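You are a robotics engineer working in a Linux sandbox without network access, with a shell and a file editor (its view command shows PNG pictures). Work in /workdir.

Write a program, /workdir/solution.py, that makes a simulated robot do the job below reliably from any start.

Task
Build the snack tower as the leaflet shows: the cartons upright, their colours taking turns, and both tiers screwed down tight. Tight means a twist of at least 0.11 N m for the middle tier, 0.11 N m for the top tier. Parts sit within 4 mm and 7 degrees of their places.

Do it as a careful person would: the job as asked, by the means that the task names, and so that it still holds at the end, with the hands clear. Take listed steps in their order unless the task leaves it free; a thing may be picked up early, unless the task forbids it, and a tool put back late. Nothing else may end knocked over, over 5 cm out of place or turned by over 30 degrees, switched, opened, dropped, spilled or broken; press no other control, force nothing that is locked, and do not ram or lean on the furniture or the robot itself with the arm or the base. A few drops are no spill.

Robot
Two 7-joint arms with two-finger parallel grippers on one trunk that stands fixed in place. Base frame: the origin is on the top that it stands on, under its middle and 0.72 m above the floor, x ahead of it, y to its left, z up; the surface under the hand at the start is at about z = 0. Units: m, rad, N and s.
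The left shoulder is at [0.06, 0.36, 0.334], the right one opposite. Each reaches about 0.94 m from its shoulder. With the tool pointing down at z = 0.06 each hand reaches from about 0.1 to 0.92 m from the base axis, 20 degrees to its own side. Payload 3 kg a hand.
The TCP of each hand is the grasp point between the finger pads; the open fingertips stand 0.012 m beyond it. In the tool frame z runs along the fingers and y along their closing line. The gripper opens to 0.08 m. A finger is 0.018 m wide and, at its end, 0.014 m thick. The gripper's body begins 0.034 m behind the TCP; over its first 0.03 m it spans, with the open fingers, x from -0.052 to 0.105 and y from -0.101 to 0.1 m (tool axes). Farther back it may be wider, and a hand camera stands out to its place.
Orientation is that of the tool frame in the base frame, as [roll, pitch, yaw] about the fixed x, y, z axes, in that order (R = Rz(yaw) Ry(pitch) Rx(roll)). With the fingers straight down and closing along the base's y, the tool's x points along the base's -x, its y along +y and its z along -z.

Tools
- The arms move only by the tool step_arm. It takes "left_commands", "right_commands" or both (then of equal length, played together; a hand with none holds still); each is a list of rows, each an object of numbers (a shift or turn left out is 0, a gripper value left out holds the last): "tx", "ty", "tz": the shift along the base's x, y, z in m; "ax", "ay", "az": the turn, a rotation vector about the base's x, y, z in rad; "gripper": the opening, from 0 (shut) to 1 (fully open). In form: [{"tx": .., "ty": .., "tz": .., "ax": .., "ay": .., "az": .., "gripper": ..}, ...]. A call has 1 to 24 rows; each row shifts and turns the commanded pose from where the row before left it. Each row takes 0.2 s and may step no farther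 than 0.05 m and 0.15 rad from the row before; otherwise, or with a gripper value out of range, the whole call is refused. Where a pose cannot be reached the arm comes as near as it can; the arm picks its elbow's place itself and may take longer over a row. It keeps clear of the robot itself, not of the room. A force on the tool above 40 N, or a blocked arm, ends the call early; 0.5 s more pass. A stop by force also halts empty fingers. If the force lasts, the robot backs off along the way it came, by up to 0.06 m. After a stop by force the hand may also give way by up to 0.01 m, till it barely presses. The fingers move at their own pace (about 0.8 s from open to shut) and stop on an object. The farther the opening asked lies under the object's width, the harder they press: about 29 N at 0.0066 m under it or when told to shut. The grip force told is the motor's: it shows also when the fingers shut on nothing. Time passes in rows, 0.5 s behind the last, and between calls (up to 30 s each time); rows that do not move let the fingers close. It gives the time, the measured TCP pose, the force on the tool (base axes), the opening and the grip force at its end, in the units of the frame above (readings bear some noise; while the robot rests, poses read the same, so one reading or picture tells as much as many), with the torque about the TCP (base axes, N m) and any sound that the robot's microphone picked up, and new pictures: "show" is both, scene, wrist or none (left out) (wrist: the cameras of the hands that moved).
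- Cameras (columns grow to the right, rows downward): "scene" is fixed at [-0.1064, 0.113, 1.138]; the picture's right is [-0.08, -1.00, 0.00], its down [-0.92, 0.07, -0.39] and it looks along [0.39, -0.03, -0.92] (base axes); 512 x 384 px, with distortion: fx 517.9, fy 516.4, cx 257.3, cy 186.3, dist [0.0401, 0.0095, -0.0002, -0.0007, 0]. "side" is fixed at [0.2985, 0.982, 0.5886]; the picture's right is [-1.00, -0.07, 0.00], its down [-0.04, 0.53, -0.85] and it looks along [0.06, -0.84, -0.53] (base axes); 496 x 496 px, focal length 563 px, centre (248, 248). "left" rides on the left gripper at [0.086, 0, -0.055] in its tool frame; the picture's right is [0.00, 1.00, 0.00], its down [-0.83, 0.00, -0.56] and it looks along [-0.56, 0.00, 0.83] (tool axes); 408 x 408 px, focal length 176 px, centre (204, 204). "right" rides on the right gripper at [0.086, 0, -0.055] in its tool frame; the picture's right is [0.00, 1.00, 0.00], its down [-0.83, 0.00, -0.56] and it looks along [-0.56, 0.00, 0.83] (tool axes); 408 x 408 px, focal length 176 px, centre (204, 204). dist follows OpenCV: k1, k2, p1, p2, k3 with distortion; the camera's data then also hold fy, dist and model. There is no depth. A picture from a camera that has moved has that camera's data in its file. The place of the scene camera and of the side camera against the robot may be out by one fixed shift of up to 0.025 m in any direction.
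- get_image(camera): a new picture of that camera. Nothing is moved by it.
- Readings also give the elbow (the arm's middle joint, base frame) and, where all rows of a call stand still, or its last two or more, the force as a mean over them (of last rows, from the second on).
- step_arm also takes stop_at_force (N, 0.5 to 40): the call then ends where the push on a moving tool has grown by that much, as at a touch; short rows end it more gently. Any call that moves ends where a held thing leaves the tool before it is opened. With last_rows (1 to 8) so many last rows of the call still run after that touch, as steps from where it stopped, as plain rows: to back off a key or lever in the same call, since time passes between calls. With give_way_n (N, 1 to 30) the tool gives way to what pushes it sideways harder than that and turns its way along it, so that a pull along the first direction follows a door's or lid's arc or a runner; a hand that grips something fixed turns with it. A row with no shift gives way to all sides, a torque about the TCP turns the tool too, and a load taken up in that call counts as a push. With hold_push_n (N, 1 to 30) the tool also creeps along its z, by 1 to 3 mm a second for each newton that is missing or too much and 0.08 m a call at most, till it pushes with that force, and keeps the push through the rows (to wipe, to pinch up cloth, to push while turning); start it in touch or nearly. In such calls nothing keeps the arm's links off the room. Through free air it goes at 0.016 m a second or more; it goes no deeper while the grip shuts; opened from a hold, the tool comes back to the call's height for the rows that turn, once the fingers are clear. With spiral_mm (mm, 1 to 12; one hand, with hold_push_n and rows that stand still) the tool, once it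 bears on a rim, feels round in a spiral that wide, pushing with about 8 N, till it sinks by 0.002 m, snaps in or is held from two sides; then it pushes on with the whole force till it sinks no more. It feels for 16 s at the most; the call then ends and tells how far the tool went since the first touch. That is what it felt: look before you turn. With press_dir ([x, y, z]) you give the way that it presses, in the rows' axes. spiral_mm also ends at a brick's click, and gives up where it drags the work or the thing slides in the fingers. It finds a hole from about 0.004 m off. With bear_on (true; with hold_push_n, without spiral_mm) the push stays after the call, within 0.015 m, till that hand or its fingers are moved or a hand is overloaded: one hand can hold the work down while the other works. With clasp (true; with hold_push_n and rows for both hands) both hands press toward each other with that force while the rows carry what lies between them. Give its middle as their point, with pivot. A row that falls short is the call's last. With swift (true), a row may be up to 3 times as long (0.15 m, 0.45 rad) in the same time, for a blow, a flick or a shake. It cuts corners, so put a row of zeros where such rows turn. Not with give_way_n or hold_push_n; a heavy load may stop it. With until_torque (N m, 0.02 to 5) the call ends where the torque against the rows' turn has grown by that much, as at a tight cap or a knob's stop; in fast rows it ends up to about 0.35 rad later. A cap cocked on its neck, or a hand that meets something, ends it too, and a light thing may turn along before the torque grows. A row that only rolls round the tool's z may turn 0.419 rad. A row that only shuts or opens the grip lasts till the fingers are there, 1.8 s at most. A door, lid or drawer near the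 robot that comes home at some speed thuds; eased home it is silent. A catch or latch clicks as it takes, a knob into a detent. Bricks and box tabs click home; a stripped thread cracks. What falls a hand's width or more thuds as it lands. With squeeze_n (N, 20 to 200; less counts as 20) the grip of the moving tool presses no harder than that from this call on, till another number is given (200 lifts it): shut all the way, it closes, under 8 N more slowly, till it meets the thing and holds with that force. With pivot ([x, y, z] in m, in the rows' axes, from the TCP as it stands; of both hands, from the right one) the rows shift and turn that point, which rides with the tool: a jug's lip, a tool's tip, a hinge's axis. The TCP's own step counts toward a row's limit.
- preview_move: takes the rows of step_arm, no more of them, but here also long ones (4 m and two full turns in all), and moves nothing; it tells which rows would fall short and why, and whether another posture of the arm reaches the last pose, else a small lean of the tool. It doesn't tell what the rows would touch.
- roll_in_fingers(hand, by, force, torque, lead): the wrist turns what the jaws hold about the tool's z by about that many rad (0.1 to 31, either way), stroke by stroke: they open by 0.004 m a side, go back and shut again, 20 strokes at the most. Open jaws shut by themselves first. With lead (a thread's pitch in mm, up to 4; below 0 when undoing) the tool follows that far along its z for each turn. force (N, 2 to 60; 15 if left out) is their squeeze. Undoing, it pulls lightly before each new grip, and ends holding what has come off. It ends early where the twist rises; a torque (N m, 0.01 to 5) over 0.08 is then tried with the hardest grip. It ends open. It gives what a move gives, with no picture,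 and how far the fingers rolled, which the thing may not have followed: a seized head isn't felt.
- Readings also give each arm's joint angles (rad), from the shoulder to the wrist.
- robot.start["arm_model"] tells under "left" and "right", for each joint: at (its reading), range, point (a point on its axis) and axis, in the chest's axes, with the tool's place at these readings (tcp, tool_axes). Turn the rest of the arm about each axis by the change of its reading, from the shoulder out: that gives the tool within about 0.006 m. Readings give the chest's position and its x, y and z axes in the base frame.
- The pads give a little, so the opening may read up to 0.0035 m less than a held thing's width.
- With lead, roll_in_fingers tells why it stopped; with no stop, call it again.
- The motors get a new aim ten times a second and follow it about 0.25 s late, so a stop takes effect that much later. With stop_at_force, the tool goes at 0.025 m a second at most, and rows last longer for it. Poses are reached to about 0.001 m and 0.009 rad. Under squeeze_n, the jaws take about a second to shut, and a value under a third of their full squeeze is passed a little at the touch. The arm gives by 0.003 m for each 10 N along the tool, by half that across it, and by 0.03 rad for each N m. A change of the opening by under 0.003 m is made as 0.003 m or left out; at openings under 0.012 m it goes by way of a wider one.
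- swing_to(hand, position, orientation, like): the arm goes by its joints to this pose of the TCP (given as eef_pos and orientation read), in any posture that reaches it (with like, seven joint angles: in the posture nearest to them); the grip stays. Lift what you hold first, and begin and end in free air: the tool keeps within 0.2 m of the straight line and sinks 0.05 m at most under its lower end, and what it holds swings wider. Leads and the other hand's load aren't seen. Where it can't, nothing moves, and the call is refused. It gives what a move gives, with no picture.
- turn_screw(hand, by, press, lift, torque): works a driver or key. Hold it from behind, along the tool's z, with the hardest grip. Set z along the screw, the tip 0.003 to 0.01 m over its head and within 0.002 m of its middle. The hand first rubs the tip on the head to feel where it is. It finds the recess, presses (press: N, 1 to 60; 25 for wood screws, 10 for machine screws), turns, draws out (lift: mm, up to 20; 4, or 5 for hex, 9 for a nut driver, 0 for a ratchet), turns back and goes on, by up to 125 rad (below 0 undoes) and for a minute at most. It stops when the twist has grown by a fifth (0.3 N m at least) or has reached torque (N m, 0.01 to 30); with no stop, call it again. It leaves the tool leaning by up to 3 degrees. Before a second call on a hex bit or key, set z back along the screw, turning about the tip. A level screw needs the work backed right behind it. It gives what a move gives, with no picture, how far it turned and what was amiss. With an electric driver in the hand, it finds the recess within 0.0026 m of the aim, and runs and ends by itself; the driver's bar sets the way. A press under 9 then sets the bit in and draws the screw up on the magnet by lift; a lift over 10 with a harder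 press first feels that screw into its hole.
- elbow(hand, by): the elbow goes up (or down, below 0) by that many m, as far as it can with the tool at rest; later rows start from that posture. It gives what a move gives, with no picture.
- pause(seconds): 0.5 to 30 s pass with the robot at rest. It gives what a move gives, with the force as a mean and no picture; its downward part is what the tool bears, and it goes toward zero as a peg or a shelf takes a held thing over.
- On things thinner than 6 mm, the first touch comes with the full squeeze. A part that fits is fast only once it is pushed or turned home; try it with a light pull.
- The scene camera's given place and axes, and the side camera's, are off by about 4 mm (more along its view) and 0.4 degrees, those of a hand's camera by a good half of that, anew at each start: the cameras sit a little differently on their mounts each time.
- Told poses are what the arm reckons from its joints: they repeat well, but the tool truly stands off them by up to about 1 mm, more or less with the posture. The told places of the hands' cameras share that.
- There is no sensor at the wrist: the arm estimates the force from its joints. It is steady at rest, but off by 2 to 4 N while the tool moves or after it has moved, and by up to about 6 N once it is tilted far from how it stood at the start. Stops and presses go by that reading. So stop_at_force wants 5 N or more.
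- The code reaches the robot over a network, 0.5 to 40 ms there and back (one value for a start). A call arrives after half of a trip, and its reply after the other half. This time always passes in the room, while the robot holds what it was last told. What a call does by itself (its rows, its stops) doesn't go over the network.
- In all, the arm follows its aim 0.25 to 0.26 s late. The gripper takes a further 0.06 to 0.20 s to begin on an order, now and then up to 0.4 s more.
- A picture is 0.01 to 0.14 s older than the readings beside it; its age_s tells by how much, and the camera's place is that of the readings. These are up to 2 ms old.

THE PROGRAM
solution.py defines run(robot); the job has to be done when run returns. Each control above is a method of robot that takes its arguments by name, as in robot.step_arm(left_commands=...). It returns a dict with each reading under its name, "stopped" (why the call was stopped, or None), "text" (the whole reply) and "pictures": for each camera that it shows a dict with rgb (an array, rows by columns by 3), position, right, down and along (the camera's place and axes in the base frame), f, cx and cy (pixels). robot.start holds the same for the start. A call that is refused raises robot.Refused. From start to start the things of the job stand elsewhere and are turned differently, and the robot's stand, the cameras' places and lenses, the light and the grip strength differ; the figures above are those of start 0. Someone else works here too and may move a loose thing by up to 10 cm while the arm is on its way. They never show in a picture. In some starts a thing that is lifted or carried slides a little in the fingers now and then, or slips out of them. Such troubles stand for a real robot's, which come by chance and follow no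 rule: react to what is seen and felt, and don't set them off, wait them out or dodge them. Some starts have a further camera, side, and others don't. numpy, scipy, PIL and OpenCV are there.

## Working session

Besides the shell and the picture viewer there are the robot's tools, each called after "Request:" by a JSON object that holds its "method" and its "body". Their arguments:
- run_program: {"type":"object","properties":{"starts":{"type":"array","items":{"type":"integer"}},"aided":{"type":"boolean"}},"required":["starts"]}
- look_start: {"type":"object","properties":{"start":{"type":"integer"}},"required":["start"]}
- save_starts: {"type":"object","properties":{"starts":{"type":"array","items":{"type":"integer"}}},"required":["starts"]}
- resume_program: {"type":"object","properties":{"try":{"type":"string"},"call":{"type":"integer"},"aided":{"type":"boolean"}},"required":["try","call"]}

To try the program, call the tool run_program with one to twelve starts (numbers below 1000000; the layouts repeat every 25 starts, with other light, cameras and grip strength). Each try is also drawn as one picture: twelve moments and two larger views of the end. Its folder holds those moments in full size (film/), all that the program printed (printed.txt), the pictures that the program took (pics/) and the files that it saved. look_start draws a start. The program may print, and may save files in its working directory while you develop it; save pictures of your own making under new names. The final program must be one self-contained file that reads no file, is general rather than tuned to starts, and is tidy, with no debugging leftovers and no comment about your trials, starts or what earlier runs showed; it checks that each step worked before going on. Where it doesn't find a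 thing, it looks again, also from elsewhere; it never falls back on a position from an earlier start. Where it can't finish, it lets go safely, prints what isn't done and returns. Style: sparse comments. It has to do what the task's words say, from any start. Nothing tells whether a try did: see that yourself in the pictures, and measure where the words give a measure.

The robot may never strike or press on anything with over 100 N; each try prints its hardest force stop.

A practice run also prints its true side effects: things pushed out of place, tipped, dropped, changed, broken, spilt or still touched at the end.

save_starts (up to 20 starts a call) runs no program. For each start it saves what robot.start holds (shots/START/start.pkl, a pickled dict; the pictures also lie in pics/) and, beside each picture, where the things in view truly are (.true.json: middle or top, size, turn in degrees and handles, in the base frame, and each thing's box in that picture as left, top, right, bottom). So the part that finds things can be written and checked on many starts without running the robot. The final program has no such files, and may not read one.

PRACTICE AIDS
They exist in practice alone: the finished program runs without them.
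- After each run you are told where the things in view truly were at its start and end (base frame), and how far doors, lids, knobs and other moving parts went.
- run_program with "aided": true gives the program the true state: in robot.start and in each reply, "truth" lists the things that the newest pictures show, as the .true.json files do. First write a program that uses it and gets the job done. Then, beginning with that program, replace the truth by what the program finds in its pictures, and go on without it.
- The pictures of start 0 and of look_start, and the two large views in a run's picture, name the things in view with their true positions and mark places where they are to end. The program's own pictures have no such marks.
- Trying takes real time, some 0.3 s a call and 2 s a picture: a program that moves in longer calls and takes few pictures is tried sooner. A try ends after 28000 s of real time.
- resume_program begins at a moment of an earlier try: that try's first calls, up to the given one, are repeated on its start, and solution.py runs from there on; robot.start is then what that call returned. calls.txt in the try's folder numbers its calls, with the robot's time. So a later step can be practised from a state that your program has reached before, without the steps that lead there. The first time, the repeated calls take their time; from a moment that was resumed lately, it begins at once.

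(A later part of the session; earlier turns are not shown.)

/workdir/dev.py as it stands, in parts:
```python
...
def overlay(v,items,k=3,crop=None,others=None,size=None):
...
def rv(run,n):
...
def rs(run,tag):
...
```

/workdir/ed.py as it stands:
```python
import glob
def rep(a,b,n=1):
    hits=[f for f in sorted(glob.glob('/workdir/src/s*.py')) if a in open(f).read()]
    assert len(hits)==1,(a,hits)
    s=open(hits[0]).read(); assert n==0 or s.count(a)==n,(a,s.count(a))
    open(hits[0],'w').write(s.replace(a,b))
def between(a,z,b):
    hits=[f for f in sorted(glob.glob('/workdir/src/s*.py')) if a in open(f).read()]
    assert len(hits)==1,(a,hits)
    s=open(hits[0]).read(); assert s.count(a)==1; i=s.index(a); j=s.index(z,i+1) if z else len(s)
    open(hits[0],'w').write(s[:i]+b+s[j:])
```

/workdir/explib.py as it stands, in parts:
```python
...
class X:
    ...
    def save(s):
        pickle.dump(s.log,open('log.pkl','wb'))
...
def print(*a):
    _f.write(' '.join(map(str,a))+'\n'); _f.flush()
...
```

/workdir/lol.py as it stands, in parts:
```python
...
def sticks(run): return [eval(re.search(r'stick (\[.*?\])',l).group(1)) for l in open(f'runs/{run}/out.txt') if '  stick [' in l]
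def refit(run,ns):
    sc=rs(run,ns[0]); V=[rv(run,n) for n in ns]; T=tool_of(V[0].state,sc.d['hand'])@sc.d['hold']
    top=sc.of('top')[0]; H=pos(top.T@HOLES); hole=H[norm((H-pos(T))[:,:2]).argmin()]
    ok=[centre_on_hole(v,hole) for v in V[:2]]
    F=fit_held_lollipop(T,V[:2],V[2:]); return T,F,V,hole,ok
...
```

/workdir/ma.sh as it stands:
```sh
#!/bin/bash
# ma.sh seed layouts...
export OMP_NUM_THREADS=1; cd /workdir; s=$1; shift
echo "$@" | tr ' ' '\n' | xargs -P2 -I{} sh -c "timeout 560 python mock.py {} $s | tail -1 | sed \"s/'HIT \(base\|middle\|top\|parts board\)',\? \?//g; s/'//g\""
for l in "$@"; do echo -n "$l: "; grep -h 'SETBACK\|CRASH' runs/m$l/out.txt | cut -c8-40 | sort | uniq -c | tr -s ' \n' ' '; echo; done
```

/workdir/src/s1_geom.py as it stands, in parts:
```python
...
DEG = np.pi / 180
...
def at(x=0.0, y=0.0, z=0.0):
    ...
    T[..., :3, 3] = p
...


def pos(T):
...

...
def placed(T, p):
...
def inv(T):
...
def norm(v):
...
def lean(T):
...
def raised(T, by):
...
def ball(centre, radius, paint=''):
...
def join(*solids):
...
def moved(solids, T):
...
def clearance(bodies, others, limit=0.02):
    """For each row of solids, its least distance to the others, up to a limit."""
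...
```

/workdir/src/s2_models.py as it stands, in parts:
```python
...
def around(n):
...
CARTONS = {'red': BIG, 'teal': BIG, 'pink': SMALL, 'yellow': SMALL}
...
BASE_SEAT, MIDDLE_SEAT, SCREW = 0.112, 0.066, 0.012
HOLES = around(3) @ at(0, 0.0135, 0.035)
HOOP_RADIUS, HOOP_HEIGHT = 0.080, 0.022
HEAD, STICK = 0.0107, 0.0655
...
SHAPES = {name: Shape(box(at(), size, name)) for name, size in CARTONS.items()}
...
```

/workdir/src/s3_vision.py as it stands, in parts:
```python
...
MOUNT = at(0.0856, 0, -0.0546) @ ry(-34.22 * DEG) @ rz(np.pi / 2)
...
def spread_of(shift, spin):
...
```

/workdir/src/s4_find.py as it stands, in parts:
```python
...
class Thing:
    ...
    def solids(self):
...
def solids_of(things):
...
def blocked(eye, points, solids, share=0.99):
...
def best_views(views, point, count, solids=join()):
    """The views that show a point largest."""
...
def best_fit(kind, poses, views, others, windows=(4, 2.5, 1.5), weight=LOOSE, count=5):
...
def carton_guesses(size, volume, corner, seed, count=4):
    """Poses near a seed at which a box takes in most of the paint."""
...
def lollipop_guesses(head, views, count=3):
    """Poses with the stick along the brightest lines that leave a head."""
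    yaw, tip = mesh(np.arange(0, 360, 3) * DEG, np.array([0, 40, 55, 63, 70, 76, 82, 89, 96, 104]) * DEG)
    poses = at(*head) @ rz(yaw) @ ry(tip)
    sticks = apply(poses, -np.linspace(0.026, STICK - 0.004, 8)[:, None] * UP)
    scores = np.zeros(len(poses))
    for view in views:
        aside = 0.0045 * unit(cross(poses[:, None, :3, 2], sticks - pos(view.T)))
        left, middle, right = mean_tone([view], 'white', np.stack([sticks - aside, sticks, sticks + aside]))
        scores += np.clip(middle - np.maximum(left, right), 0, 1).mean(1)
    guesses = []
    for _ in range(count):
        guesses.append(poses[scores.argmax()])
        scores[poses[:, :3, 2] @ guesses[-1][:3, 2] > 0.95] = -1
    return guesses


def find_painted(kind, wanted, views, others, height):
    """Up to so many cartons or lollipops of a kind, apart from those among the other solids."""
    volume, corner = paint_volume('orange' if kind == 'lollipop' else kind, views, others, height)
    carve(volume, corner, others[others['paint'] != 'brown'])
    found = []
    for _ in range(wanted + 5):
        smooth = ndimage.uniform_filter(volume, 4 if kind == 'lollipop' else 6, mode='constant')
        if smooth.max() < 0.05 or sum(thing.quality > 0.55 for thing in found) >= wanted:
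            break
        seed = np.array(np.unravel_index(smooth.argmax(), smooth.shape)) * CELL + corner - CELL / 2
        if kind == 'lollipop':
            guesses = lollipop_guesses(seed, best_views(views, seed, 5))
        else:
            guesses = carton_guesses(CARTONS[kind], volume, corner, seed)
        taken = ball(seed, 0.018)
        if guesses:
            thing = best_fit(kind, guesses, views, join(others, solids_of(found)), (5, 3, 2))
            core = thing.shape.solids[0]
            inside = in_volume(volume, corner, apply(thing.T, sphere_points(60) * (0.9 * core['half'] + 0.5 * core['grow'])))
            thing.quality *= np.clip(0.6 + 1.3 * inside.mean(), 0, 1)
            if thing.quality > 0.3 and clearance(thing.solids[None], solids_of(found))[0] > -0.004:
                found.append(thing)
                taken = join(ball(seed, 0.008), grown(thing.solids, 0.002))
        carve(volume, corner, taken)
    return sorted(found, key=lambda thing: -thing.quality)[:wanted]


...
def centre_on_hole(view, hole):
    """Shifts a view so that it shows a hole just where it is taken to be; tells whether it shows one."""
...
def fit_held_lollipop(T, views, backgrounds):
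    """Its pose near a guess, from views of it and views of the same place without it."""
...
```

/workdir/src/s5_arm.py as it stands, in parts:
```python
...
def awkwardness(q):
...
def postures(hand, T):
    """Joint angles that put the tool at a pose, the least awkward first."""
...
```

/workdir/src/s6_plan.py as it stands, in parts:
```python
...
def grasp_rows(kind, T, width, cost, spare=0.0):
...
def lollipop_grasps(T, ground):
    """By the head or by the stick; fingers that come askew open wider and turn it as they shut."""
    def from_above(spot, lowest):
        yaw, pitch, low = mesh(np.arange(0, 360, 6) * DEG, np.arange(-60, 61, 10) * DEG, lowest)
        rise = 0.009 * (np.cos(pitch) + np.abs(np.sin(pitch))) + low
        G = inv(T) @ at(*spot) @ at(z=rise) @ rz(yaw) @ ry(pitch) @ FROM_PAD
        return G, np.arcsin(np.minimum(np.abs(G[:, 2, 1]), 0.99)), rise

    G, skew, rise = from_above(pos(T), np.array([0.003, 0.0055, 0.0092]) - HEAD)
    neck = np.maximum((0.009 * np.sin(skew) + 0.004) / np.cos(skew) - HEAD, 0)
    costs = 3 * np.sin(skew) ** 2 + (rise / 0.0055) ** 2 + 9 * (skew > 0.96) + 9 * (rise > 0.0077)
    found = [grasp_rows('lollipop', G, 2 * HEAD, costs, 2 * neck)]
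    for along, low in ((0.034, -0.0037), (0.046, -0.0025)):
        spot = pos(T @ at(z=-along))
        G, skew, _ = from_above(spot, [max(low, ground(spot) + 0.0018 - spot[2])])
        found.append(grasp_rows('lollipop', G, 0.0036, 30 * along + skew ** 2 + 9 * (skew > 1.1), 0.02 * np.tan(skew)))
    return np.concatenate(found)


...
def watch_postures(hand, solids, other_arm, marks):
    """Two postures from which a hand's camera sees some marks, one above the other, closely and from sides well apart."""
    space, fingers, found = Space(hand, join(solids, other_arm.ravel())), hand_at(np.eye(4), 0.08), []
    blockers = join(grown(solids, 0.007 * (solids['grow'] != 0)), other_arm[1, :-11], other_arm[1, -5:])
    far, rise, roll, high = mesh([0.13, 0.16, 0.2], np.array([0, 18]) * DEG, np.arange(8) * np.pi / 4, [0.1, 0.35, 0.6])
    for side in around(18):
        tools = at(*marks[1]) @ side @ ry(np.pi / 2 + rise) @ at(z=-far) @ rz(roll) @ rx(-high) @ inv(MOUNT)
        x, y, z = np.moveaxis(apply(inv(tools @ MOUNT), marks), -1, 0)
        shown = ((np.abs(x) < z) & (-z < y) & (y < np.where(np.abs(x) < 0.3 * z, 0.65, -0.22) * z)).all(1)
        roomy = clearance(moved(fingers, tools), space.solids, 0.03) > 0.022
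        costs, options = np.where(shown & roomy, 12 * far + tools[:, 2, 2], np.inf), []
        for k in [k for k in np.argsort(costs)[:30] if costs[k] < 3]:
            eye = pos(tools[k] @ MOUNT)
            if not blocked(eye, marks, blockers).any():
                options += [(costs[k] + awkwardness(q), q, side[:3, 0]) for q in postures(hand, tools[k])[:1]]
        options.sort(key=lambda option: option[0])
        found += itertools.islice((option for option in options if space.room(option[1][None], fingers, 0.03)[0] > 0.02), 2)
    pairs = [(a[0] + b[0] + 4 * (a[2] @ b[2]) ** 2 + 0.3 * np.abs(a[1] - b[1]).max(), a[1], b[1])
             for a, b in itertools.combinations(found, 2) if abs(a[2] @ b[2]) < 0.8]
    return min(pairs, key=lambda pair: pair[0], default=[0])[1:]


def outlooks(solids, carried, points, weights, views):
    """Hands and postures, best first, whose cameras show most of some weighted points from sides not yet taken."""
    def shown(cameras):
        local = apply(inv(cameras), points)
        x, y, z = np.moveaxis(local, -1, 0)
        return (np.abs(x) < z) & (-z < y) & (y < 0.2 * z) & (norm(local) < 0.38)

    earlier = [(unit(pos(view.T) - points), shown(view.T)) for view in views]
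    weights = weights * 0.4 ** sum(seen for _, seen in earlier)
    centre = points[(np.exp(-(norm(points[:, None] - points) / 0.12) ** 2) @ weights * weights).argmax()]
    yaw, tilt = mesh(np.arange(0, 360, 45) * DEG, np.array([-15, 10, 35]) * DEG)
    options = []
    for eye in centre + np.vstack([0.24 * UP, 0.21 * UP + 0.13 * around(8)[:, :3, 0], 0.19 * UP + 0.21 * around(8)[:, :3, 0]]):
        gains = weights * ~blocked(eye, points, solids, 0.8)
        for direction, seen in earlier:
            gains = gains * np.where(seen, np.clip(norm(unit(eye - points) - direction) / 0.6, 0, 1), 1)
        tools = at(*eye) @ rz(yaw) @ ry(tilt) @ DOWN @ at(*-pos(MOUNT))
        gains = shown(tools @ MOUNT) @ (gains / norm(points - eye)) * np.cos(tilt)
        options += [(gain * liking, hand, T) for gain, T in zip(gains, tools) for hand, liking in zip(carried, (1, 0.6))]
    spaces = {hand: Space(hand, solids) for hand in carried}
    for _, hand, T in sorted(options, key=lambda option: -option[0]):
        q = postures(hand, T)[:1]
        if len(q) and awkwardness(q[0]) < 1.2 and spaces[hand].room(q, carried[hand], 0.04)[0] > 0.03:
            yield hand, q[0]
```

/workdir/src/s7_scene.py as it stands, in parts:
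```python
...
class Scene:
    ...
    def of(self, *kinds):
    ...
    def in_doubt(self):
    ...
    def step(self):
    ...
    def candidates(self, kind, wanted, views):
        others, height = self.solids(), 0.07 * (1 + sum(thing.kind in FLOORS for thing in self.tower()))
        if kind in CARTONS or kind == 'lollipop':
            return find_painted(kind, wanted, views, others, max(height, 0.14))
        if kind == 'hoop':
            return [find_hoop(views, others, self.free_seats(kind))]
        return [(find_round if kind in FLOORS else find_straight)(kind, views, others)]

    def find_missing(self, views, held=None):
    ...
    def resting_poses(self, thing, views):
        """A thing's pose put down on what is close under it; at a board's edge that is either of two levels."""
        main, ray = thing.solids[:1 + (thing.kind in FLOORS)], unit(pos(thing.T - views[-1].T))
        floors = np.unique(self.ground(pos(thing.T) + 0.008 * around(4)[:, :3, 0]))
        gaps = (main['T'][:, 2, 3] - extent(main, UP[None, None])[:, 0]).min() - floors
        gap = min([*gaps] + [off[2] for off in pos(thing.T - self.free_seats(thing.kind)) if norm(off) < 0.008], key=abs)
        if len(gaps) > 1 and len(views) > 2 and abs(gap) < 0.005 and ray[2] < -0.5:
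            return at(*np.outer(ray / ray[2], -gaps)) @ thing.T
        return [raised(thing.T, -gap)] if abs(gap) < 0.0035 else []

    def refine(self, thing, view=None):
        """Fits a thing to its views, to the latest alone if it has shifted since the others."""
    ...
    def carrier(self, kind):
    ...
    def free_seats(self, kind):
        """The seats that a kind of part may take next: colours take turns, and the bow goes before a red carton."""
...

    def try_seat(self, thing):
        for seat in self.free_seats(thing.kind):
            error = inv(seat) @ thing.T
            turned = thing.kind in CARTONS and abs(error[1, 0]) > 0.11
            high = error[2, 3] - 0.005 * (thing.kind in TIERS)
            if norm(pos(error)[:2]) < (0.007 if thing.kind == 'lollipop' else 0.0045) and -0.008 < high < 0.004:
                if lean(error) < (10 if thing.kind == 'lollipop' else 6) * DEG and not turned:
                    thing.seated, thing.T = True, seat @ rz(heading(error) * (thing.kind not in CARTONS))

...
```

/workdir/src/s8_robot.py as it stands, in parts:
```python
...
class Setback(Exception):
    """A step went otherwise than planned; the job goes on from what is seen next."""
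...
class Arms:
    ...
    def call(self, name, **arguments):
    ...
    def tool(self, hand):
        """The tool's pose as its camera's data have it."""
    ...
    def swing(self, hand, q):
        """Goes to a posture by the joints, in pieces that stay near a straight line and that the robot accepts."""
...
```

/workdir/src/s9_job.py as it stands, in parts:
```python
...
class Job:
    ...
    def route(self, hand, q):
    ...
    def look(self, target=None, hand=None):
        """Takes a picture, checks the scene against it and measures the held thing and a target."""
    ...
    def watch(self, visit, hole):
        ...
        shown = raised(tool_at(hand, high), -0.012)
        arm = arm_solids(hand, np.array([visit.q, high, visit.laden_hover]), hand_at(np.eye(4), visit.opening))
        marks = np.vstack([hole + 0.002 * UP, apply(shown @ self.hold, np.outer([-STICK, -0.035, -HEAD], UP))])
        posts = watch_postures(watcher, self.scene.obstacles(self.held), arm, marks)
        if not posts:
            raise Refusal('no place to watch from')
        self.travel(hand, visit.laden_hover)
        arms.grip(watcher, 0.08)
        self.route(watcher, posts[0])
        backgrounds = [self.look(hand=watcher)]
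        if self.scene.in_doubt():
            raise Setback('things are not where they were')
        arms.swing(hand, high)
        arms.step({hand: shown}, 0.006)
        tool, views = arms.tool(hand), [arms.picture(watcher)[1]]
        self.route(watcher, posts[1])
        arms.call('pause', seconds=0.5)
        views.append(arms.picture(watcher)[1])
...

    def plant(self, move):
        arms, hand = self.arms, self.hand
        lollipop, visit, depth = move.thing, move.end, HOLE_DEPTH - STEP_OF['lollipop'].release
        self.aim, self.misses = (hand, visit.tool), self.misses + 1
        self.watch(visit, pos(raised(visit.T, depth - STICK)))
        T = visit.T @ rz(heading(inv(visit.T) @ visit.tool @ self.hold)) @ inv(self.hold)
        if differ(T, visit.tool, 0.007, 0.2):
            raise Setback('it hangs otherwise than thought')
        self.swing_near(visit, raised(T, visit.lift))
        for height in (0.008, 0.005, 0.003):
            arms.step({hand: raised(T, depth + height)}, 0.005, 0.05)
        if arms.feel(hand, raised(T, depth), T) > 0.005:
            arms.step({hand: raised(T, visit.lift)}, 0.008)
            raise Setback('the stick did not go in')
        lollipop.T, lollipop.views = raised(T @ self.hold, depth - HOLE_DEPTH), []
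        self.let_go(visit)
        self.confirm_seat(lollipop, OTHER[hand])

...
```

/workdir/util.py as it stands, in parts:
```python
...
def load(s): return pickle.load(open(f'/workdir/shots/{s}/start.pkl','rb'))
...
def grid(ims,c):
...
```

View /workdir/v/a.png

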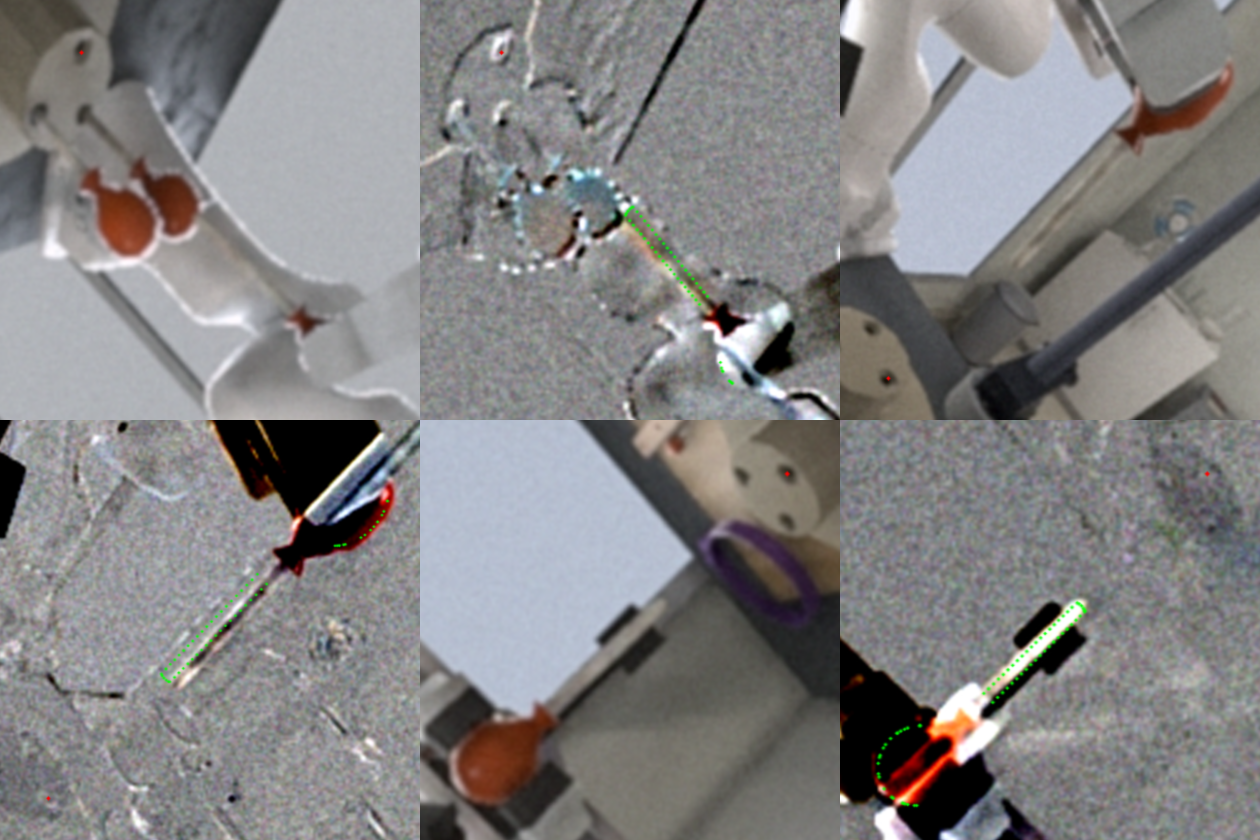

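```bash
cd /workdir && export OMP_NUM_THREADS=1 && grep -n -A6 '^def blocked' src/*.py | cut -d- -f3- && python - <<'E'
from ed import *
rep('''"""Two postures from which a hand's camera sees some marks, one above the other, closely and from sides well apart."""''',
    '''"""Postures from which a hand's camera sees some marks, one above the other, closely and from sides well apart."""''')
rep("np.array([0, 18]) * DEG, np.arange(8)","np.array([0, 15, 30]) * DEG, np.arange(8)")
rep("""                options += [(costs[k] + awkwardness(q), q, side[:3, 0]) for q in postures(hand, tools[k])[:1]]
""","""                arm_behind = blocked(eye, eye + 6 * (marks[1:3] - eye), other_arm[1]).mean()
                options += [(costs[k] + arm_behind + awkwardness(q), q, side[:3, 0]) for q in postures(hand, tools[k])[:1]]
""")
between("""    pairs = [(a[0] + b[0] + 4 *""","""def outlooks""",'''    choices = [(sum(post[0] - 9 for post in posts) + sum(0.3 * np.abs(a[1] - b[1]).max() + 0.7 / (1.001 - abs(a[2] @ b[2]))
                                                         for a, b in itertools.combinations(posts, 2)), posts)
               for count in (0, 2, 3) for posts in itertools.combinations(found, count)]
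    return [post[1] for post in min(choices, key=lambda choice: choice[0])[1]]


''')
between("""        self.route(watcher, posts[0])
""","""    def plant(""",'''        views, backgrounds, lowered = [], [], False
        for post in posts:
            self.route(watcher, post)
            for first in (True, False):
                arms.call('pause', seconds=0.5)
                (views if lowered else backgrounds).append(self.look(hand=watcher))
                if self.scene.in_doubt():
                    raise Setback('things are not where they were')
                if lowered:
                    if not centre_on_hole(views[-1], hole):
                        self.scene.carrier('lollipop').doubted = True
                        raise Setback('the hole is not to be seen')
                    views[-1].T = shown @ inv(arms.tool(hand)) @ views[-1].T
                if first:
                    arms.swing(hand, visit.laden_hover if lowered else high)
                    if lowered := not lowered:
                        arms.step({hand: shown}, 0.006)
        found = fit_held_lollipop(shown @ self.hold, views, backgrounds)
        if found.quality < 0.8:
            raise Setback('the stick is not to be seen')
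        self.hold = inv(shown) @ found.T

''')
E
grep -v '^   ' runs/027_start32/out.txt | sed -n '/MOVE.*lollipop/,$p' | cut -c1-150 | grep -v 'hold q' | head -75
```

```text
src/s4_find.py:28:def blocked(eye, points, solids, share=0.99):
    enter, leave = ray_spans(eye, points - eye, solids)
    return ((enter < leave) & (leave > 0) & (enter < share)).any(1)


def hidden(view, points, solids):
    return blocked(pos(view.T), points, join(solids, view.blockers))
MOVE seat lollipop[ 0.322 -0.535  0.068] lean 51 -> [ 0.295 -0.07   0.266] lean 0 right cost 1.4 w21 tilt 10/41 [0.6s] real 349
  look v30 0.1s lollipop q0.76 d(0.1 3.9 3.3|6.1 1.7 -2.4) err(-5.3 -22.0 6.3) tilt 45.5/4;
SETBACK things are not where they were
MOVE seat lollipop[ 0.322 -0.532  0.072] lean 45 -> [ 0.295 -0.07   0.266] lean 0 right cost 1.3 w21 tilt 10/55 [0.5s] real 356
  look v31 0.1s lollipop q0.55 d(-0.6 1.5 0.8|-6.0 -3.4 4.1) err(-3.3 -22.5 9.2) tilt 51.3/4;
SETBACK things are not where they were
MOVE seat lollipop[ 0.321 -0.53   0.072] lean 51 -> [ 0.295 -0.07   0.266] lean 0 right cost 1.9 w21 tilt 10/41 [0.5s] real 363
  look v32 0.1s lollipop q0.63 d(0.3 -0.3 0.2|9.5 0.3 -0.2) err(-3.2 -19.6 6.0) tilt 41.8/4;
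SETBACK things are not where they were
MOVE seat lollipop[ 0.322 -0.53   0.073] lean 42 -> [ 0.295 -0.07   0.266] lean 0 right cost 1.7 w21 tilt 10/51 [0.5s] real 371
  look v33 0.1s lollipop q0.56 d(-0.1 -0.1 0.7|0.4 0.3 -0.3) err(-3.5 -19.6 6.6) tilt 41.4/4;
  look v34 0.1s lollipop q0.61 d(0.1 0.1 0.2|3.7 -0.3 0.2) err(-3.2 -18.2 5.7) tilt 37.7/4;
 PUT seat lollipop[ 0.323 -0.531  0.188] lean 40 -> [ 0.295 -0.07   0.266] lean 0 right cost 0.7 w21 tilt 51 [0.0s]
  stick [37, 38, 36, 39] d(-0.0 2.6 -0.6|39.0 3.4 1.7) q0.83 tip(-4.3 43.6 14.7) shifts ['(0.4 0.0 -0.4)', '(0.3 0.5 -1.2)'] err(-0.4 1.2 -1.7) tilt 4
SETBACK it hangs otherwise than thought
 PUT seat lollipop[ 0.295 -0.066  0.339] lean 40 -> [ 0.295 -0.07   0.266] lean 0 right cost 0.2 w21 tilt 15 [0.0s]
  stick [41, 42, 40, 43] d(-0.3 -0.2 0.8|-1.7 -1.7 -0.0) q0.85 tip(1.7 -2.1 0.9) shifts ['(0.4 0.3 -0.7)', '(0.2 0.3 -0.7)'] err(-0.2 -2.2 -0.8) tilt 
SETBACK the stick did not go in
 PUT seat lollipop[ 0.295 -0.07   0.342] lean 3 -> [ 0.295 -0.07   0.266] lean 0 right cost 0.4 w21 tilt 18 [0.0s]
  stick [45, 46, 44, 47] d(-0.8 0.6 -0.1|3.0 -5.9 -0.2) q0.87 tip(5.9 4.0 0.5) shifts ['(0.2 -0.2 -0.5)', '(-0.0 0.0 -0.7)'] err(-0.5 -0.0 -1.6) tilt 
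  look v48 0.1s lollipop q0.50 d(-0.7 3.4 0.3|-0.0 0.0 0.0) err(-0.7 0.9 -0.7) tilt 0.0/3;
 SEATED lollipop (-0.7 3.4 0.3|0.0 0.0 -0.0)
MOVE seat lollipop[ 0.225 -0.429  0.011] lean 83 -> [ 0.305 -0.091  0.266] lean 0 right cost 3.6 w21 tilt 0/83 [0.2s] real 506
  look v49 0.1s lollipop q0.91 d(0.2 0.0 -0.0|1.9 0.6 -0.5) err(-1.4 -0.9 -0.6) tilt 81.0/82;
  look v50 0.1s lollipop q0.87 d(-0.1 -0.1 0.0|0.8 0.3 -0.1) err(-1.6 -1.0 -0.9) tilt 80.1/82;
 PUT seat lollipop[ 0.234 -0.434  0.124] lean 92 -> [ 0.305 -0.091  0.266] lean 0 right cost 1.6 w21 tilt 83 [0.0s]
  stick [53, 54, 52, 55] d(-1.1 2.3 0.6|-2.8 2.6 0.0) q0.85 tip(-4.1 -0.9 0.7) shifts ['(0.0 0.7 -0.6)', '(0.4 0.7 -0.7)'] err(-3.5 -0.0 -0.2) tilt 3.
SETBACK the stick did not go in
 PUT seat lollipop[ 0.305 -0.089  0.341] lean 3 -> [ 0.305 -0.091  0.266] lean 0 right cost 2.0 w21 tilt 84 [0.0s]
  stick [57, 58, 56, 59] d(2.6 0.6 0.4|10.5 -8.8 -0.3) q0.89 tip(12.5 12.4 2.3) shifts ['(0.3 0.6 -0.9)', '(0.3 0.7 -1.2)'] err(3.3 4.0 0.1) tilt 14.0
SETBACK it hangs otherwise than thought
 PUT seat lollipop[ 0.308 -0.089  0.341] lean 14 -> [ 0.305 -0.091  0.266] lean 0 right cost 2.7 w21 tilt 86 [0.0s]
  stick [61, 62, 60, 63] d(-1.1 -0.5 -0.5|-1.4 10.0 0.0) q0.85 tip(-12.5 -2.2 0.5) shifts ['(0.5 0.3 -0.9)', '(0.1 0.6 -1.2)'] err(-0.6 -0.5 -0.7) til
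  look v64 0.1s lollipop q0.62 d(-0.7 4.0 0.1|-3.2 3.0 0.0) err(-1.0 -0.1 -0.8) tilt 4.4/4;
 SEATED lollipop (-0.7 4.0 0.1|-3.2 3.0 -0.1)
MOVE None [0.5s] real 655
  look v65 0.1s DOUBT lollipop[ 0.55 -0.13  0.06]
  look v66 0.0s DOUBT lollipop[ 0.55 -0.13  0.06]
  look v67 0.1s DOUBT lollipop[ 0.55 -0.13  0.06]
 FOUND [0.6s] lollipop[0.44 0.18 0.1 ] q0.49 missing {}
MOVE seat lollipop[0.44  0.177 0.099] lean 76 -> [ 0.282 -0.089  0.266] lean 0 left cost 2.4 w21 tilt 10/68 [0.1s] real 673
  look v68 0.1s lollipop q0.49 d(0.0 0.0 0.0|0.0 0.0 0.0) err(138.6 270.4 -139.3) tilt 76.0/3; DOUBT lollipop[0.44 0.18 0.1 ]
SETBACK things are not where they were
  look v69 0.1s DOUBT lollipop[0.44 0.18 0.1 ]
  look v70 0.1s DOUBT lollipop[0.44 0.18 0.1 ]
  look v71 0.1s DOUBT lollipop[0.44 0.18 0.1 ]
 FOUND [0.8s] missing {'lollipop': 1}
  look v72 0.1s DOUBT lollipop[0.44 0.18 0.1 ]
 FOUND [1.0s] missing {'lollipop': 1}
  look v73 0.1s DOUBT lollipop[0.44 0.18 0.1 ]
 FOUND [1.1s] missing {'lollipop': 1}
  look v74 0.1s DOUBT lollipop[0.44 0.18 0.1 ]
 FOUND [1.2s] missing {'lollipop': 1}
  look v75 0.1s DOUBT lollipop[0.44 0.18 0.1 ]
 FOUND [1.1s] missing {'lollipop': 1}
  look v76 0.1s DOUBT lollipop[0.44 0.18 0.1 ]
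 FOUND [1.5s] missing {'lollipop': 1}
  look v77 0.1s DOUBT lollipop[0.44 0.18 0.1 ]
 FOUND [1.3s] missing {'lollipop': 1}
  look v78 0.1s
  look v79 0.1s
  look v80 0.1s
 FOUND [0.5s] lollipop[0.42 0.2  0.06] q0.56 missing {}
MOVE aside red[0.414 0.234 0.052] lean 0 -> [ 0.42  -0.313  0.052] lean 0 right cost 1.0 w22 tilt 10/10 [4.9s] real 758
  look v81 0.1s red q0.94 d(-0.0 -0.2 -0.0|-0.5 -0.1 0.1) err(-0.3 -0.6 -0.4) tilt 0.3/0;
  look v82 0.1s red q0.91 d(-0.1 -0.0 -0.1|0.0 0.0 0.3) err(-0.4 -0.7 -0.5) tilt 0.3/0;
 PUT aside red[0.412 0.25  0.196] lean 1 -> [ 0.42  -0.313  0.052] lean 0 right cost 0.7 w22 tilt 10 [0.0s]
  look v87 0.1s red q0.93 d(0.7 0.2 -0.0|0.2 -0.6 -0.5) err(-0.3 -0.2 -0.0) tilt 0.2/0;
MOVE seat lollipop[0.416 0.203 0.056] lean 37 -> [ 0.282 -0.089  0.266] lean 0 left cost 1.3 w21 tilt 10/27 [0.1s] real 800
  look v88 0.1s lollipop q0.56 d(0.0 0.0 0.0|0.0 0.0 0.0) err(111.8 256.7 -197.9) tilt 37.0/3; DOUBT lollipop[0.42 0.2  0.06]
SETBACK things are not where they were
  look v89 0.1s DOUBT lollipop[0.42 0.2  0.06]
  look v90 0.1s DOUBT lollipop[0.42 0.2  0.06]
  look v91 0.1s DOUBT lollipop[0.42 0.2  0.06]
 FOUND [0.8s] missing {'lollipop': 1}
```

```bash
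cd /workdir && export OMP_NUM_THREADS=1 && grep -n -A2 "^SHAPES\['holder'\]" src/s2_models.py | cut -c1-200 && python - <<'E'
from ed import *
rep("def find_painted(kind, wanted, views, others, height):",'''def fit_lollipop(head, views, others, stands):
    """A lollipop with its head near a point: it stands in a hole, or else its head should rest on something."""
    guesses = [placed(T, head) for T in stands if norm(pos(T) - head) < 0.013]
    if guesses:
        return best_fit('lollipop', guesses, views, others, (5, 3, 2), spread_of(0.01, 0.04))
    thing = best_fit('lollipop', lollipop_guesses(head, best_views(views, head, 5)), views, others, (5, 3, 2))
    below, above = clearance(moved(thing.shape.solids[:1], raised(thing.T, np.array([-0.006, 0.007]))), others)
    thing.quality *= 1 if above > -0.002 and (below < 0.001 or thing.T[2, 3] < 0.027) else 0.6
    return thing


def find_painted(kind, wanted, views, others, height, stands):''')
between("""        if kind == 'lollipop':
            guesses = lollipop_guesses(seed,""","""            core = thing.shape.solids[0]""","""        taken, known, thing = ball(seed, 0.018), join(others, solids_of(found)), None
        if kind == 'lollipop':
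            thing = fit_lollipop(seed, views, known, stands)
        elif guesses := carton_guesses(CARTONS[kind], volume, corner, seed):
            thing = best_fit(kind, guesses, views, known, (5, 3, 2))
        if thing:
""")
rep("return find_painted(kind, wanted, views, others, max(height, 0.14))","return find_painted(kind, wanted, views, others, max(height, 0.14), self.stands(kind))")
rep("for off in pos(thing.T - self.free_seats(thing.kind)) if norm(off) < 0.008]","for off in pos(thing.T - self.stands(thing.kind)) if norm(off) < 0.008]")
rep("""    def try_seat(self, thing):""","""    def stands(self, kind):
        holes = [holder.T @ at(0, HOLDER_HOLES, STICK) for holder in self.of('holder') if kind == 'lollipop']
        return np.concatenate([self.free_seats(kind)] + holes)

    def try_seat(self, thing):""")
E
grep -n "find_painted" *.py | grep -v solution | cut -c1-150
```

```text
132:SHAPES['holder'] = Shape(box(at(z=0.01), (0.0237, 0.14, 0.02), 'plain'),
133-                         drum(0.0026, 0.0186, 0.0187, 'brown', at(y=np.array([-0.057, 0, 0.057]))))
134-SHAPES['hoop'] = hoop_shape()
tp.py:9:        t0=time.time(); things+=find_painted(k,n,V,solids_of(things)); tm.append(time.time()-t0)
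tp.py:18:        if m: things+=find_painted(k,m,V,solids_of(things))
```

```bash
cd /workdir && export OMP_NUM_THREADS=1 && python - <<'E'
from ed import *
rep("at(y=np.array([-0.057, 0, 0.057]))))","at(y=HOLDER_HOLES)))")
rep("HOLES = around(3) @ at(0, 0.0135, 0.035)\n","HOLES, HOLDER_HOLES = around(3) @ at(0, 0.0135, 0.035), np.array([-0.057, 0, 0.057])\n")
rep("30 * along + skew ** 2 + 9 * (skew > 1.1), 0.02 * np.tan(skew)))","costs, 0.02 * np.tan(skew)))")
rep("""        found.append(grasp_rows('lollipop', G, 0.0036,""","""        costs = 30 * along + skew ** 2 + 9 * (skew > 1.1) + 9 * (np.abs(G[:, 2, 2]) > 0.75)
        found.append(grasp_rows('lollipop', G, 0.0036,""")
E
cat > tl.py <<'E'
from dev import *
for run in sys.argv[1:]:
    d=pickle.load(open(f'runs/{run}/end.pkl','rb')); V=[rv(run,n) for n in range(1,13)]
    for v in V: v.T=v.tool@MOUNT@d['skew'][v.hand]
    sc=rs(run,'f12'); sc.things=[t for t in sc.things if t.kind!='lollipop']; sc.find_missing(V)
    tr={tuple(g['centre']):g.get('tilt') for v in V for g in v.state.get('truth') or [] if 'lolli' in g['name']}; o=[]
    for t in sc.of('lollipop'):
        q=t.quality; sc.refine(t); c=pos(t.T@at(z=-.0275)); g=min(tr,key=lambda g:norm(c-g)); o.append(f'{pos(t.T).round(2)} q{q:.2f} e{norm(c-g)*1000:.0f} {lean(t.T)/DEG:.0f}/{tr[g]}')
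    print(run[4:],' | '.join(o))
E
ls -d runs/027* runs/022* | cut -c6- | xargs -P2 -n6 python tl.py
```

```text
start28 [ 0.33 -0.31  0.02] q0.83 e1 81/82 | [ 0.26 -0.38  0.02] q0.83 e1 84/82 | [ 0.28 -0.26  0.02] q0.81 e2 76/77
start32 [ 0.22 -0.43  0.01] q0.90 e2 83/82
start36 [ 0.23 -0.37  0.02] q0.80 e2 74/74 | [ 0.34 -0.44  0.02] q0.74 e2 84/82 | [ 0.29 -0.4   0.02] q0.70 e2 83/82
start37 [ 0.17 -0.32  0.01] q0.94 e1 82/82 | [ 0.3  -0.25  0.02] q0.86 e2 83/82 | [ 0.22 -0.38  0.01] q0.83 e2 82/82
start41 [ 0.23 -0.33  0.02] q0.81 e2 74/74 | [ 0.27 -0.48  0.01] q0.80 e12 59/82 | [ 0.23 -0.42  0.02] q0.77 e2 73/74
start49 [ 0.24 -0.32  0.02] q0.88 e2 83/82 | [ 0.3  -0.4   0.02] q0.85 e1 82/82 | [ 0.21 -0.43  0.01] q0.81 e1 89/90
start12 [ 0.3  -0.25  0.02] q0.88 e0 82/82 | [ 0.22 -0.38  0.01] q0.86 e2 80/82
start14 [ 0.43 -0.27  0.02] q0.89 e1 83/82 | [ 0.23 -0.44  0.01] q0.88 e1 81/82 | [ 0.37 -0.41  0.02] q0.82 e1 83/82
start2 [ 0.21 -0.52  0.01] q0.84 e1 83/82 | [ 0.36 -0.49  0.02] q0.78 e1 83/82 | [ 0.15 -0.52  0.01] q0.76 e2 84/82
start22 [ 0.35 -0.24  0.02] q0.87 e2 82/82 | [ 0.24 -0.33  0.02] q0.85 e2 83/82 | [ 0.26 -0.31  0.02] q0.83 e2 82/82
start24 [ 0.22 -0.43  0.01] q0.88 e1 89/90 | [ 0.3  -0.39  0.02] q0.87 e1 82/82 | [ 0.24 -0.32  0.02] q0.85 e1 82/82
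start8 [ 0.28 -0.35  0.02] q0.80 e3 83/82 | [ 0.39 -0.44  0.02] q0.74 e3 85/82 | [ 0.31 -0.49  0.01] q0.47 e4 94/89
```

```bash
cd /workdir && export OMP_NUM_THREADS=1 && python - <<'E'
from ed import *
rep("""    scores = np.zeros(len(poses))
    for view in views:
        aside = 0.0045""","""    scores = -9.0 * (sticks[:, -1, 2] < -0.005)
    for view in views:
        aside = 0.0045""")
from dev import *
run='027_start32'; sc=rs(run,'f12'); print([(t.kind,pos(t.T).round(3),round(t.quality,2)) for t in sc.of('holder','lollipop')])
sc=rs(run,29); ims=[]
for n in (8,10,12,30):
    ims.append(overlay(rv(run,n),[(t.shape,t.T) for t in sc.of('holder','lollipop')],2,size=400))
save('a',grid(ims,4))
E
grep FOUND runs/027_start32/out.txt | head -4 | cut -c1-20,330-700
```

```text
[('holder', array([ 0.308, -0.496,  0.008]), 0.86), ('lollipop', array([ 0.225, -0.429,  0.011]), 0.9), ('lollipop', array([ 0.322, -0.535,  0.068]), 0.75), ('lollipop', array([ 0.554, -0.133,  0.058]), 0.57)]
 FOUND [11.5s] base[ q0.86 teal[0.17 0.2  0.02] q0.82 teal[0.41 0.15 0.05] q0.74 red[0.37 0.3  0.05] q0.90 red[0.5  0.19 0.03] q0.87 red[0.41 0.23 0.05] q0.75 pink[0.31 0.26 0.04] q0.82 pink[0.2  0.26 0.01] q0.81 yellow[0.45 0.3  0.03] q0.74 yellow[0.32 0.09 0.04] q0.72 lollipop[ 0.22 -0.43  0.01] q0.89 lollipop[ 0.32 -0.54  0.06] q0.66 lollipop[ 0.55 -0.13  0.06] q0.56 missing {}
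 FOUND [0.0s] missin
 FOUND [0.6s] lollip
 FOUND [0.8s] missinTraceback (most recent call last):
  File "<stdin>", line 9, in <module>
  File "/workdir/dev.py", line 46, in rs
    d=pickle.load(open(f'/workdir/runs/{run}/{tag if isinstance(tag,str) else "s%d"%tag}.pkl','rb')); sc=Scene(); sc.mishaps=d['mishaps']; C={}; sc.held=None
                  ~~~~^^^^^^^^^^^^^^^^^^^^^^^^^^^^^^^^^^^^^^^^^^^^^^^^^^^^^^^^^^^^^^^^^^^^^^^^^^^^^
FileNotFoundError: [Errno 2] No such file or directory: '/workdir/runs/027_start32/s29.pkl'
```

View /workdir/v/a.png

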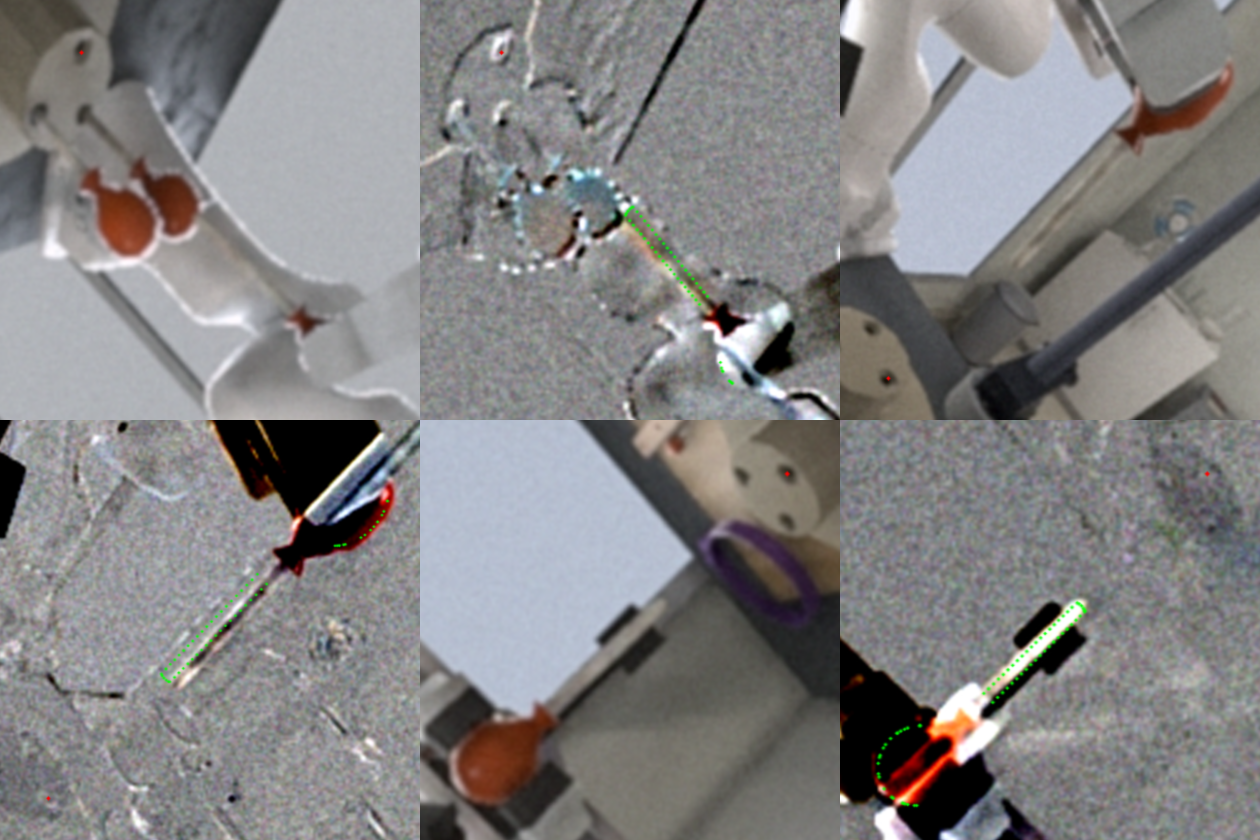

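```bash
cd /workdir && export OMP_NUM_THREADS=1 && python - <<'E'
from ed import *
between("    guesses = [placed(T, head) for T in stands","def find_painted",'''    thing = best_fit('lollipop', lollipop_guesses(head, best_views(views, head, 5)), views, others, (5, 3, 2))
    below, above = clearance(moved(thing.shape.solids[:1], raised(thing.T, np.array([-0.006, 0.007]))), others)
    thing.quality *= 1 if above > -0.002 and (below < 0.001 or thing.T[2, 3] < 0.027) else 0.6
    standing = [best_fit('lollipop', [T], views, others, (7, 4, 2), spread_of(0.003, 0.04))
                for T in stands if norm(pos(T) - head) < 0.035]
    return max([thing] + standing, key=lambda thing: thing.quality)


''')
E
python tl.py 027_start32 027_start41; ./ma.sh 1 0 2 5 6 8 9 10 13 14 17 18 19
```

```text
start32 [ 0.22 -0.43  0.01] q0.90 e2 83/82
start41 [ 0.23 -0.33  0.02] q0.81 e2 74/74 | [ 0.27 -0.48  0.01] q0.79 e4 82/82 | [ 0.23 -0.42  0.02] q0.77 e2 73/74
2 1 left: [lollipop] turned [19, 19] calls 1063 setbacks 3 aside 38 push 0 [moved teal, slid lollipop, slip lollipop, FELL lollipop] 225s
0 1 left: [lollipop] turned [19, 19] calls 1100 setbacks 11 aside 36 push 0 [slid red, slip red, FELL red, slip yellow, FELL yellow, moved base, FELL lollipop, HIT lollipop, slid lollipop] 247s
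5 1 left: [lollipop, lollipop] turned [19, 19] calls 1110 setbacks 11 aside 34 push 0 [slip red, FELL red, moved teal, slid red, LIMIT, slip yellow, FELL yellow, slid pink, slip top, FELL top, slip lollipop, FELL lollipop, ] 227s
6 1 left: [top, pink, pink, yellow, lollipop, lollipop, lollipop] turned [19, 0] calls 749 setbacks 37 aside 15 push 0 [HIT lollipop, slid red, HIT carton board, slip teal, FELL teal, slip hoop, FELL hoop, moved base, slid middle, FELL pink, slid pink, slip pink, FELL yellow, slid yellow, slip yellow] 256s
Still running in the background as job /tmp/bash_jobs.1000/a52a2c9582d3 (pid 8119).
```

```bash
cd /workdir && kill -- -$(cat /tmp/bash_jobs.1000/a52a2c9582d3/pid); export OMP_NUM_THREADS=1; for l in 2 0 5; do grep 'MOVE\|PUT\|SETB\|MOCK' runs/m$l/out.txt | tail -40 | head -6 | cut -c1-170; echo; done; python - <<'E'
from dev import *
run='027_start32'; sc=rs(run,'f12'); V=[rv(run,n) for n in range(1,13)]
for v in V: v.T=v.tool@MOUNT@sc.d['skew'][v.hand]
sc.things=[t for t in sc.things if t.kind!='lollipop']; print(pos(sc.stands('lollipop')))
t=fit_lollipop(np.array([.322,-.535,.06]),V,sc.solids(),sc.stands('lollipop')); print(pos(t.T),lean(t.T),t.quality,[v.n for v in t.views])
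save('a',grid([overlay(v,[(t.shape,t.T),(SHAPES['holder'],sc.of('holder')[0].T)],4,crop=20,size=350) for v in t.views],5))
E
```

```text
MOVE aside lollipop[ 0.439 -0.019  0.011] lean 83 -> [0.34  0.152 0.022] lean 82 left cost 4.9 w4 tilt 20/20 [1.3s] real 140
 PUT aside lollipop[ 0.439 -0.02   0.127] lean 81 -> [0.34  0.152 0.022] lean 82 left cost 3.3 w4 tilt 20 [0.9s]
MOVE aside lollipop[ 0.439 -0.019  0.011] lean 83 -> [0.34  0.152 0.022] lean 82 left cost 4.9 w4 tilt 20/20 [1.2s] real 144
 PUT aside lollipop[ 0.439 -0.02   0.127] lean 81 -> [0.34  0.152 0.022] lean 82 left cost 3.3 w4 tilt 20 [0.7s]
MOVE aside lollipop[ 0.439 -0.019  0.011] lean 83 -> [0.34  0.152 0.022] lean 82 left cost 4.9 w4 tilt 20/20 [1.2s] real 148
 PUT aside lollipop[ 0.439 -0.02   0.127] lean 81 -> [0.34  0.152 0.022] lean 82 left cost 3.3 w4 tilt 20 [0.7s]

MOVE aside lollipop[ 0.183 -0.312  0.011] lean 82 -> [ 0.45  -0.277  0.022] lean 82 right cost 6.1 w4 tilt 20/20 [1.0s] real 149
 PUT aside lollipop[ 0.197 -0.311  0.114] lean 92 -> [ 0.45  -0.277  0.022] lean 82 right cost 3.4 w4 tilt 20 [0.4s]
MOVE aside lollipop[ 0.183 -0.312  0.011] lean 82 -> [ 0.45  -0.277  0.022] lean 82 right cost 6.1 w4 tilt 20/20 [0.8s] real 154
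 PUT aside lollipop[ 0.197 -0.311  0.114] lean 92 -> [ 0.45  -0.277  0.022] lean 82 right cost 3.4 w4 tilt 20 [0.3s]
MOVE aside lollipop[ 0.183 -0.312  0.011] lean 82 -> [ 0.45  -0.277  0.022] lean 82 right cost 6.0 w4 tilt 20/20 [1.0s] real 159
 PUT aside lollipop[ 0.197 -0.311  0.114] lean 92 -> [ 0.45  -0.277  0.022] lean 82 right cost 3.4 w4 tilt 20 [0.4s]

 PUT aside lollipop[0.36  0.007 0.126] lean 83 -> [ 0.5   -0.229  0.022] lean 82 right cost 3.4 w4 tilt 21 [0.4s]
MOVE aside lollipop[0.36  0.007 0.01 ] lean 83 -> [ 0.41  -0.226  0.022] lean 82 right cost 5.3 w4 tilt 20/21 [1.2s] real 132
 PUT aside lollipop[0.36  0.007 0.126] lean 83 -> [ 0.5   -0.229  0.022] lean 82 right cost 3.4 w4 tilt 21 [0.3s]
MOVE aside lollipop[0.36  0.007 0.01 ] lean 83 -> [ 0.5   -0.229  0.022] lean 82 right cost 5.3 w4 tilt 20/21 [1.1s] real 137
 PUT aside lollipop[0.36  0.007 0.126] lean 83 -> [ 0.5   -0.229  0.022] lean 82 right cost 3.4 w4 tilt 21 [0.4s]
MOVE aside lollipop[0.36  0.007 0.01 ] lean 83 -> [ 0.41  -0.226  0.022] lean 82 right cost 5.4 w4 tilt 20/21 [1.1s] real 142

[[ 0.3115 -0.5525  0.0734]
 [ 0.3083 -0.4956  0.0734]
 [ 0.3051 -0.4387  0.0734]]
[ 0.3147 -0.5473  0.0693] 0.04357251793100969 0.30558857453804844 [10]
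```

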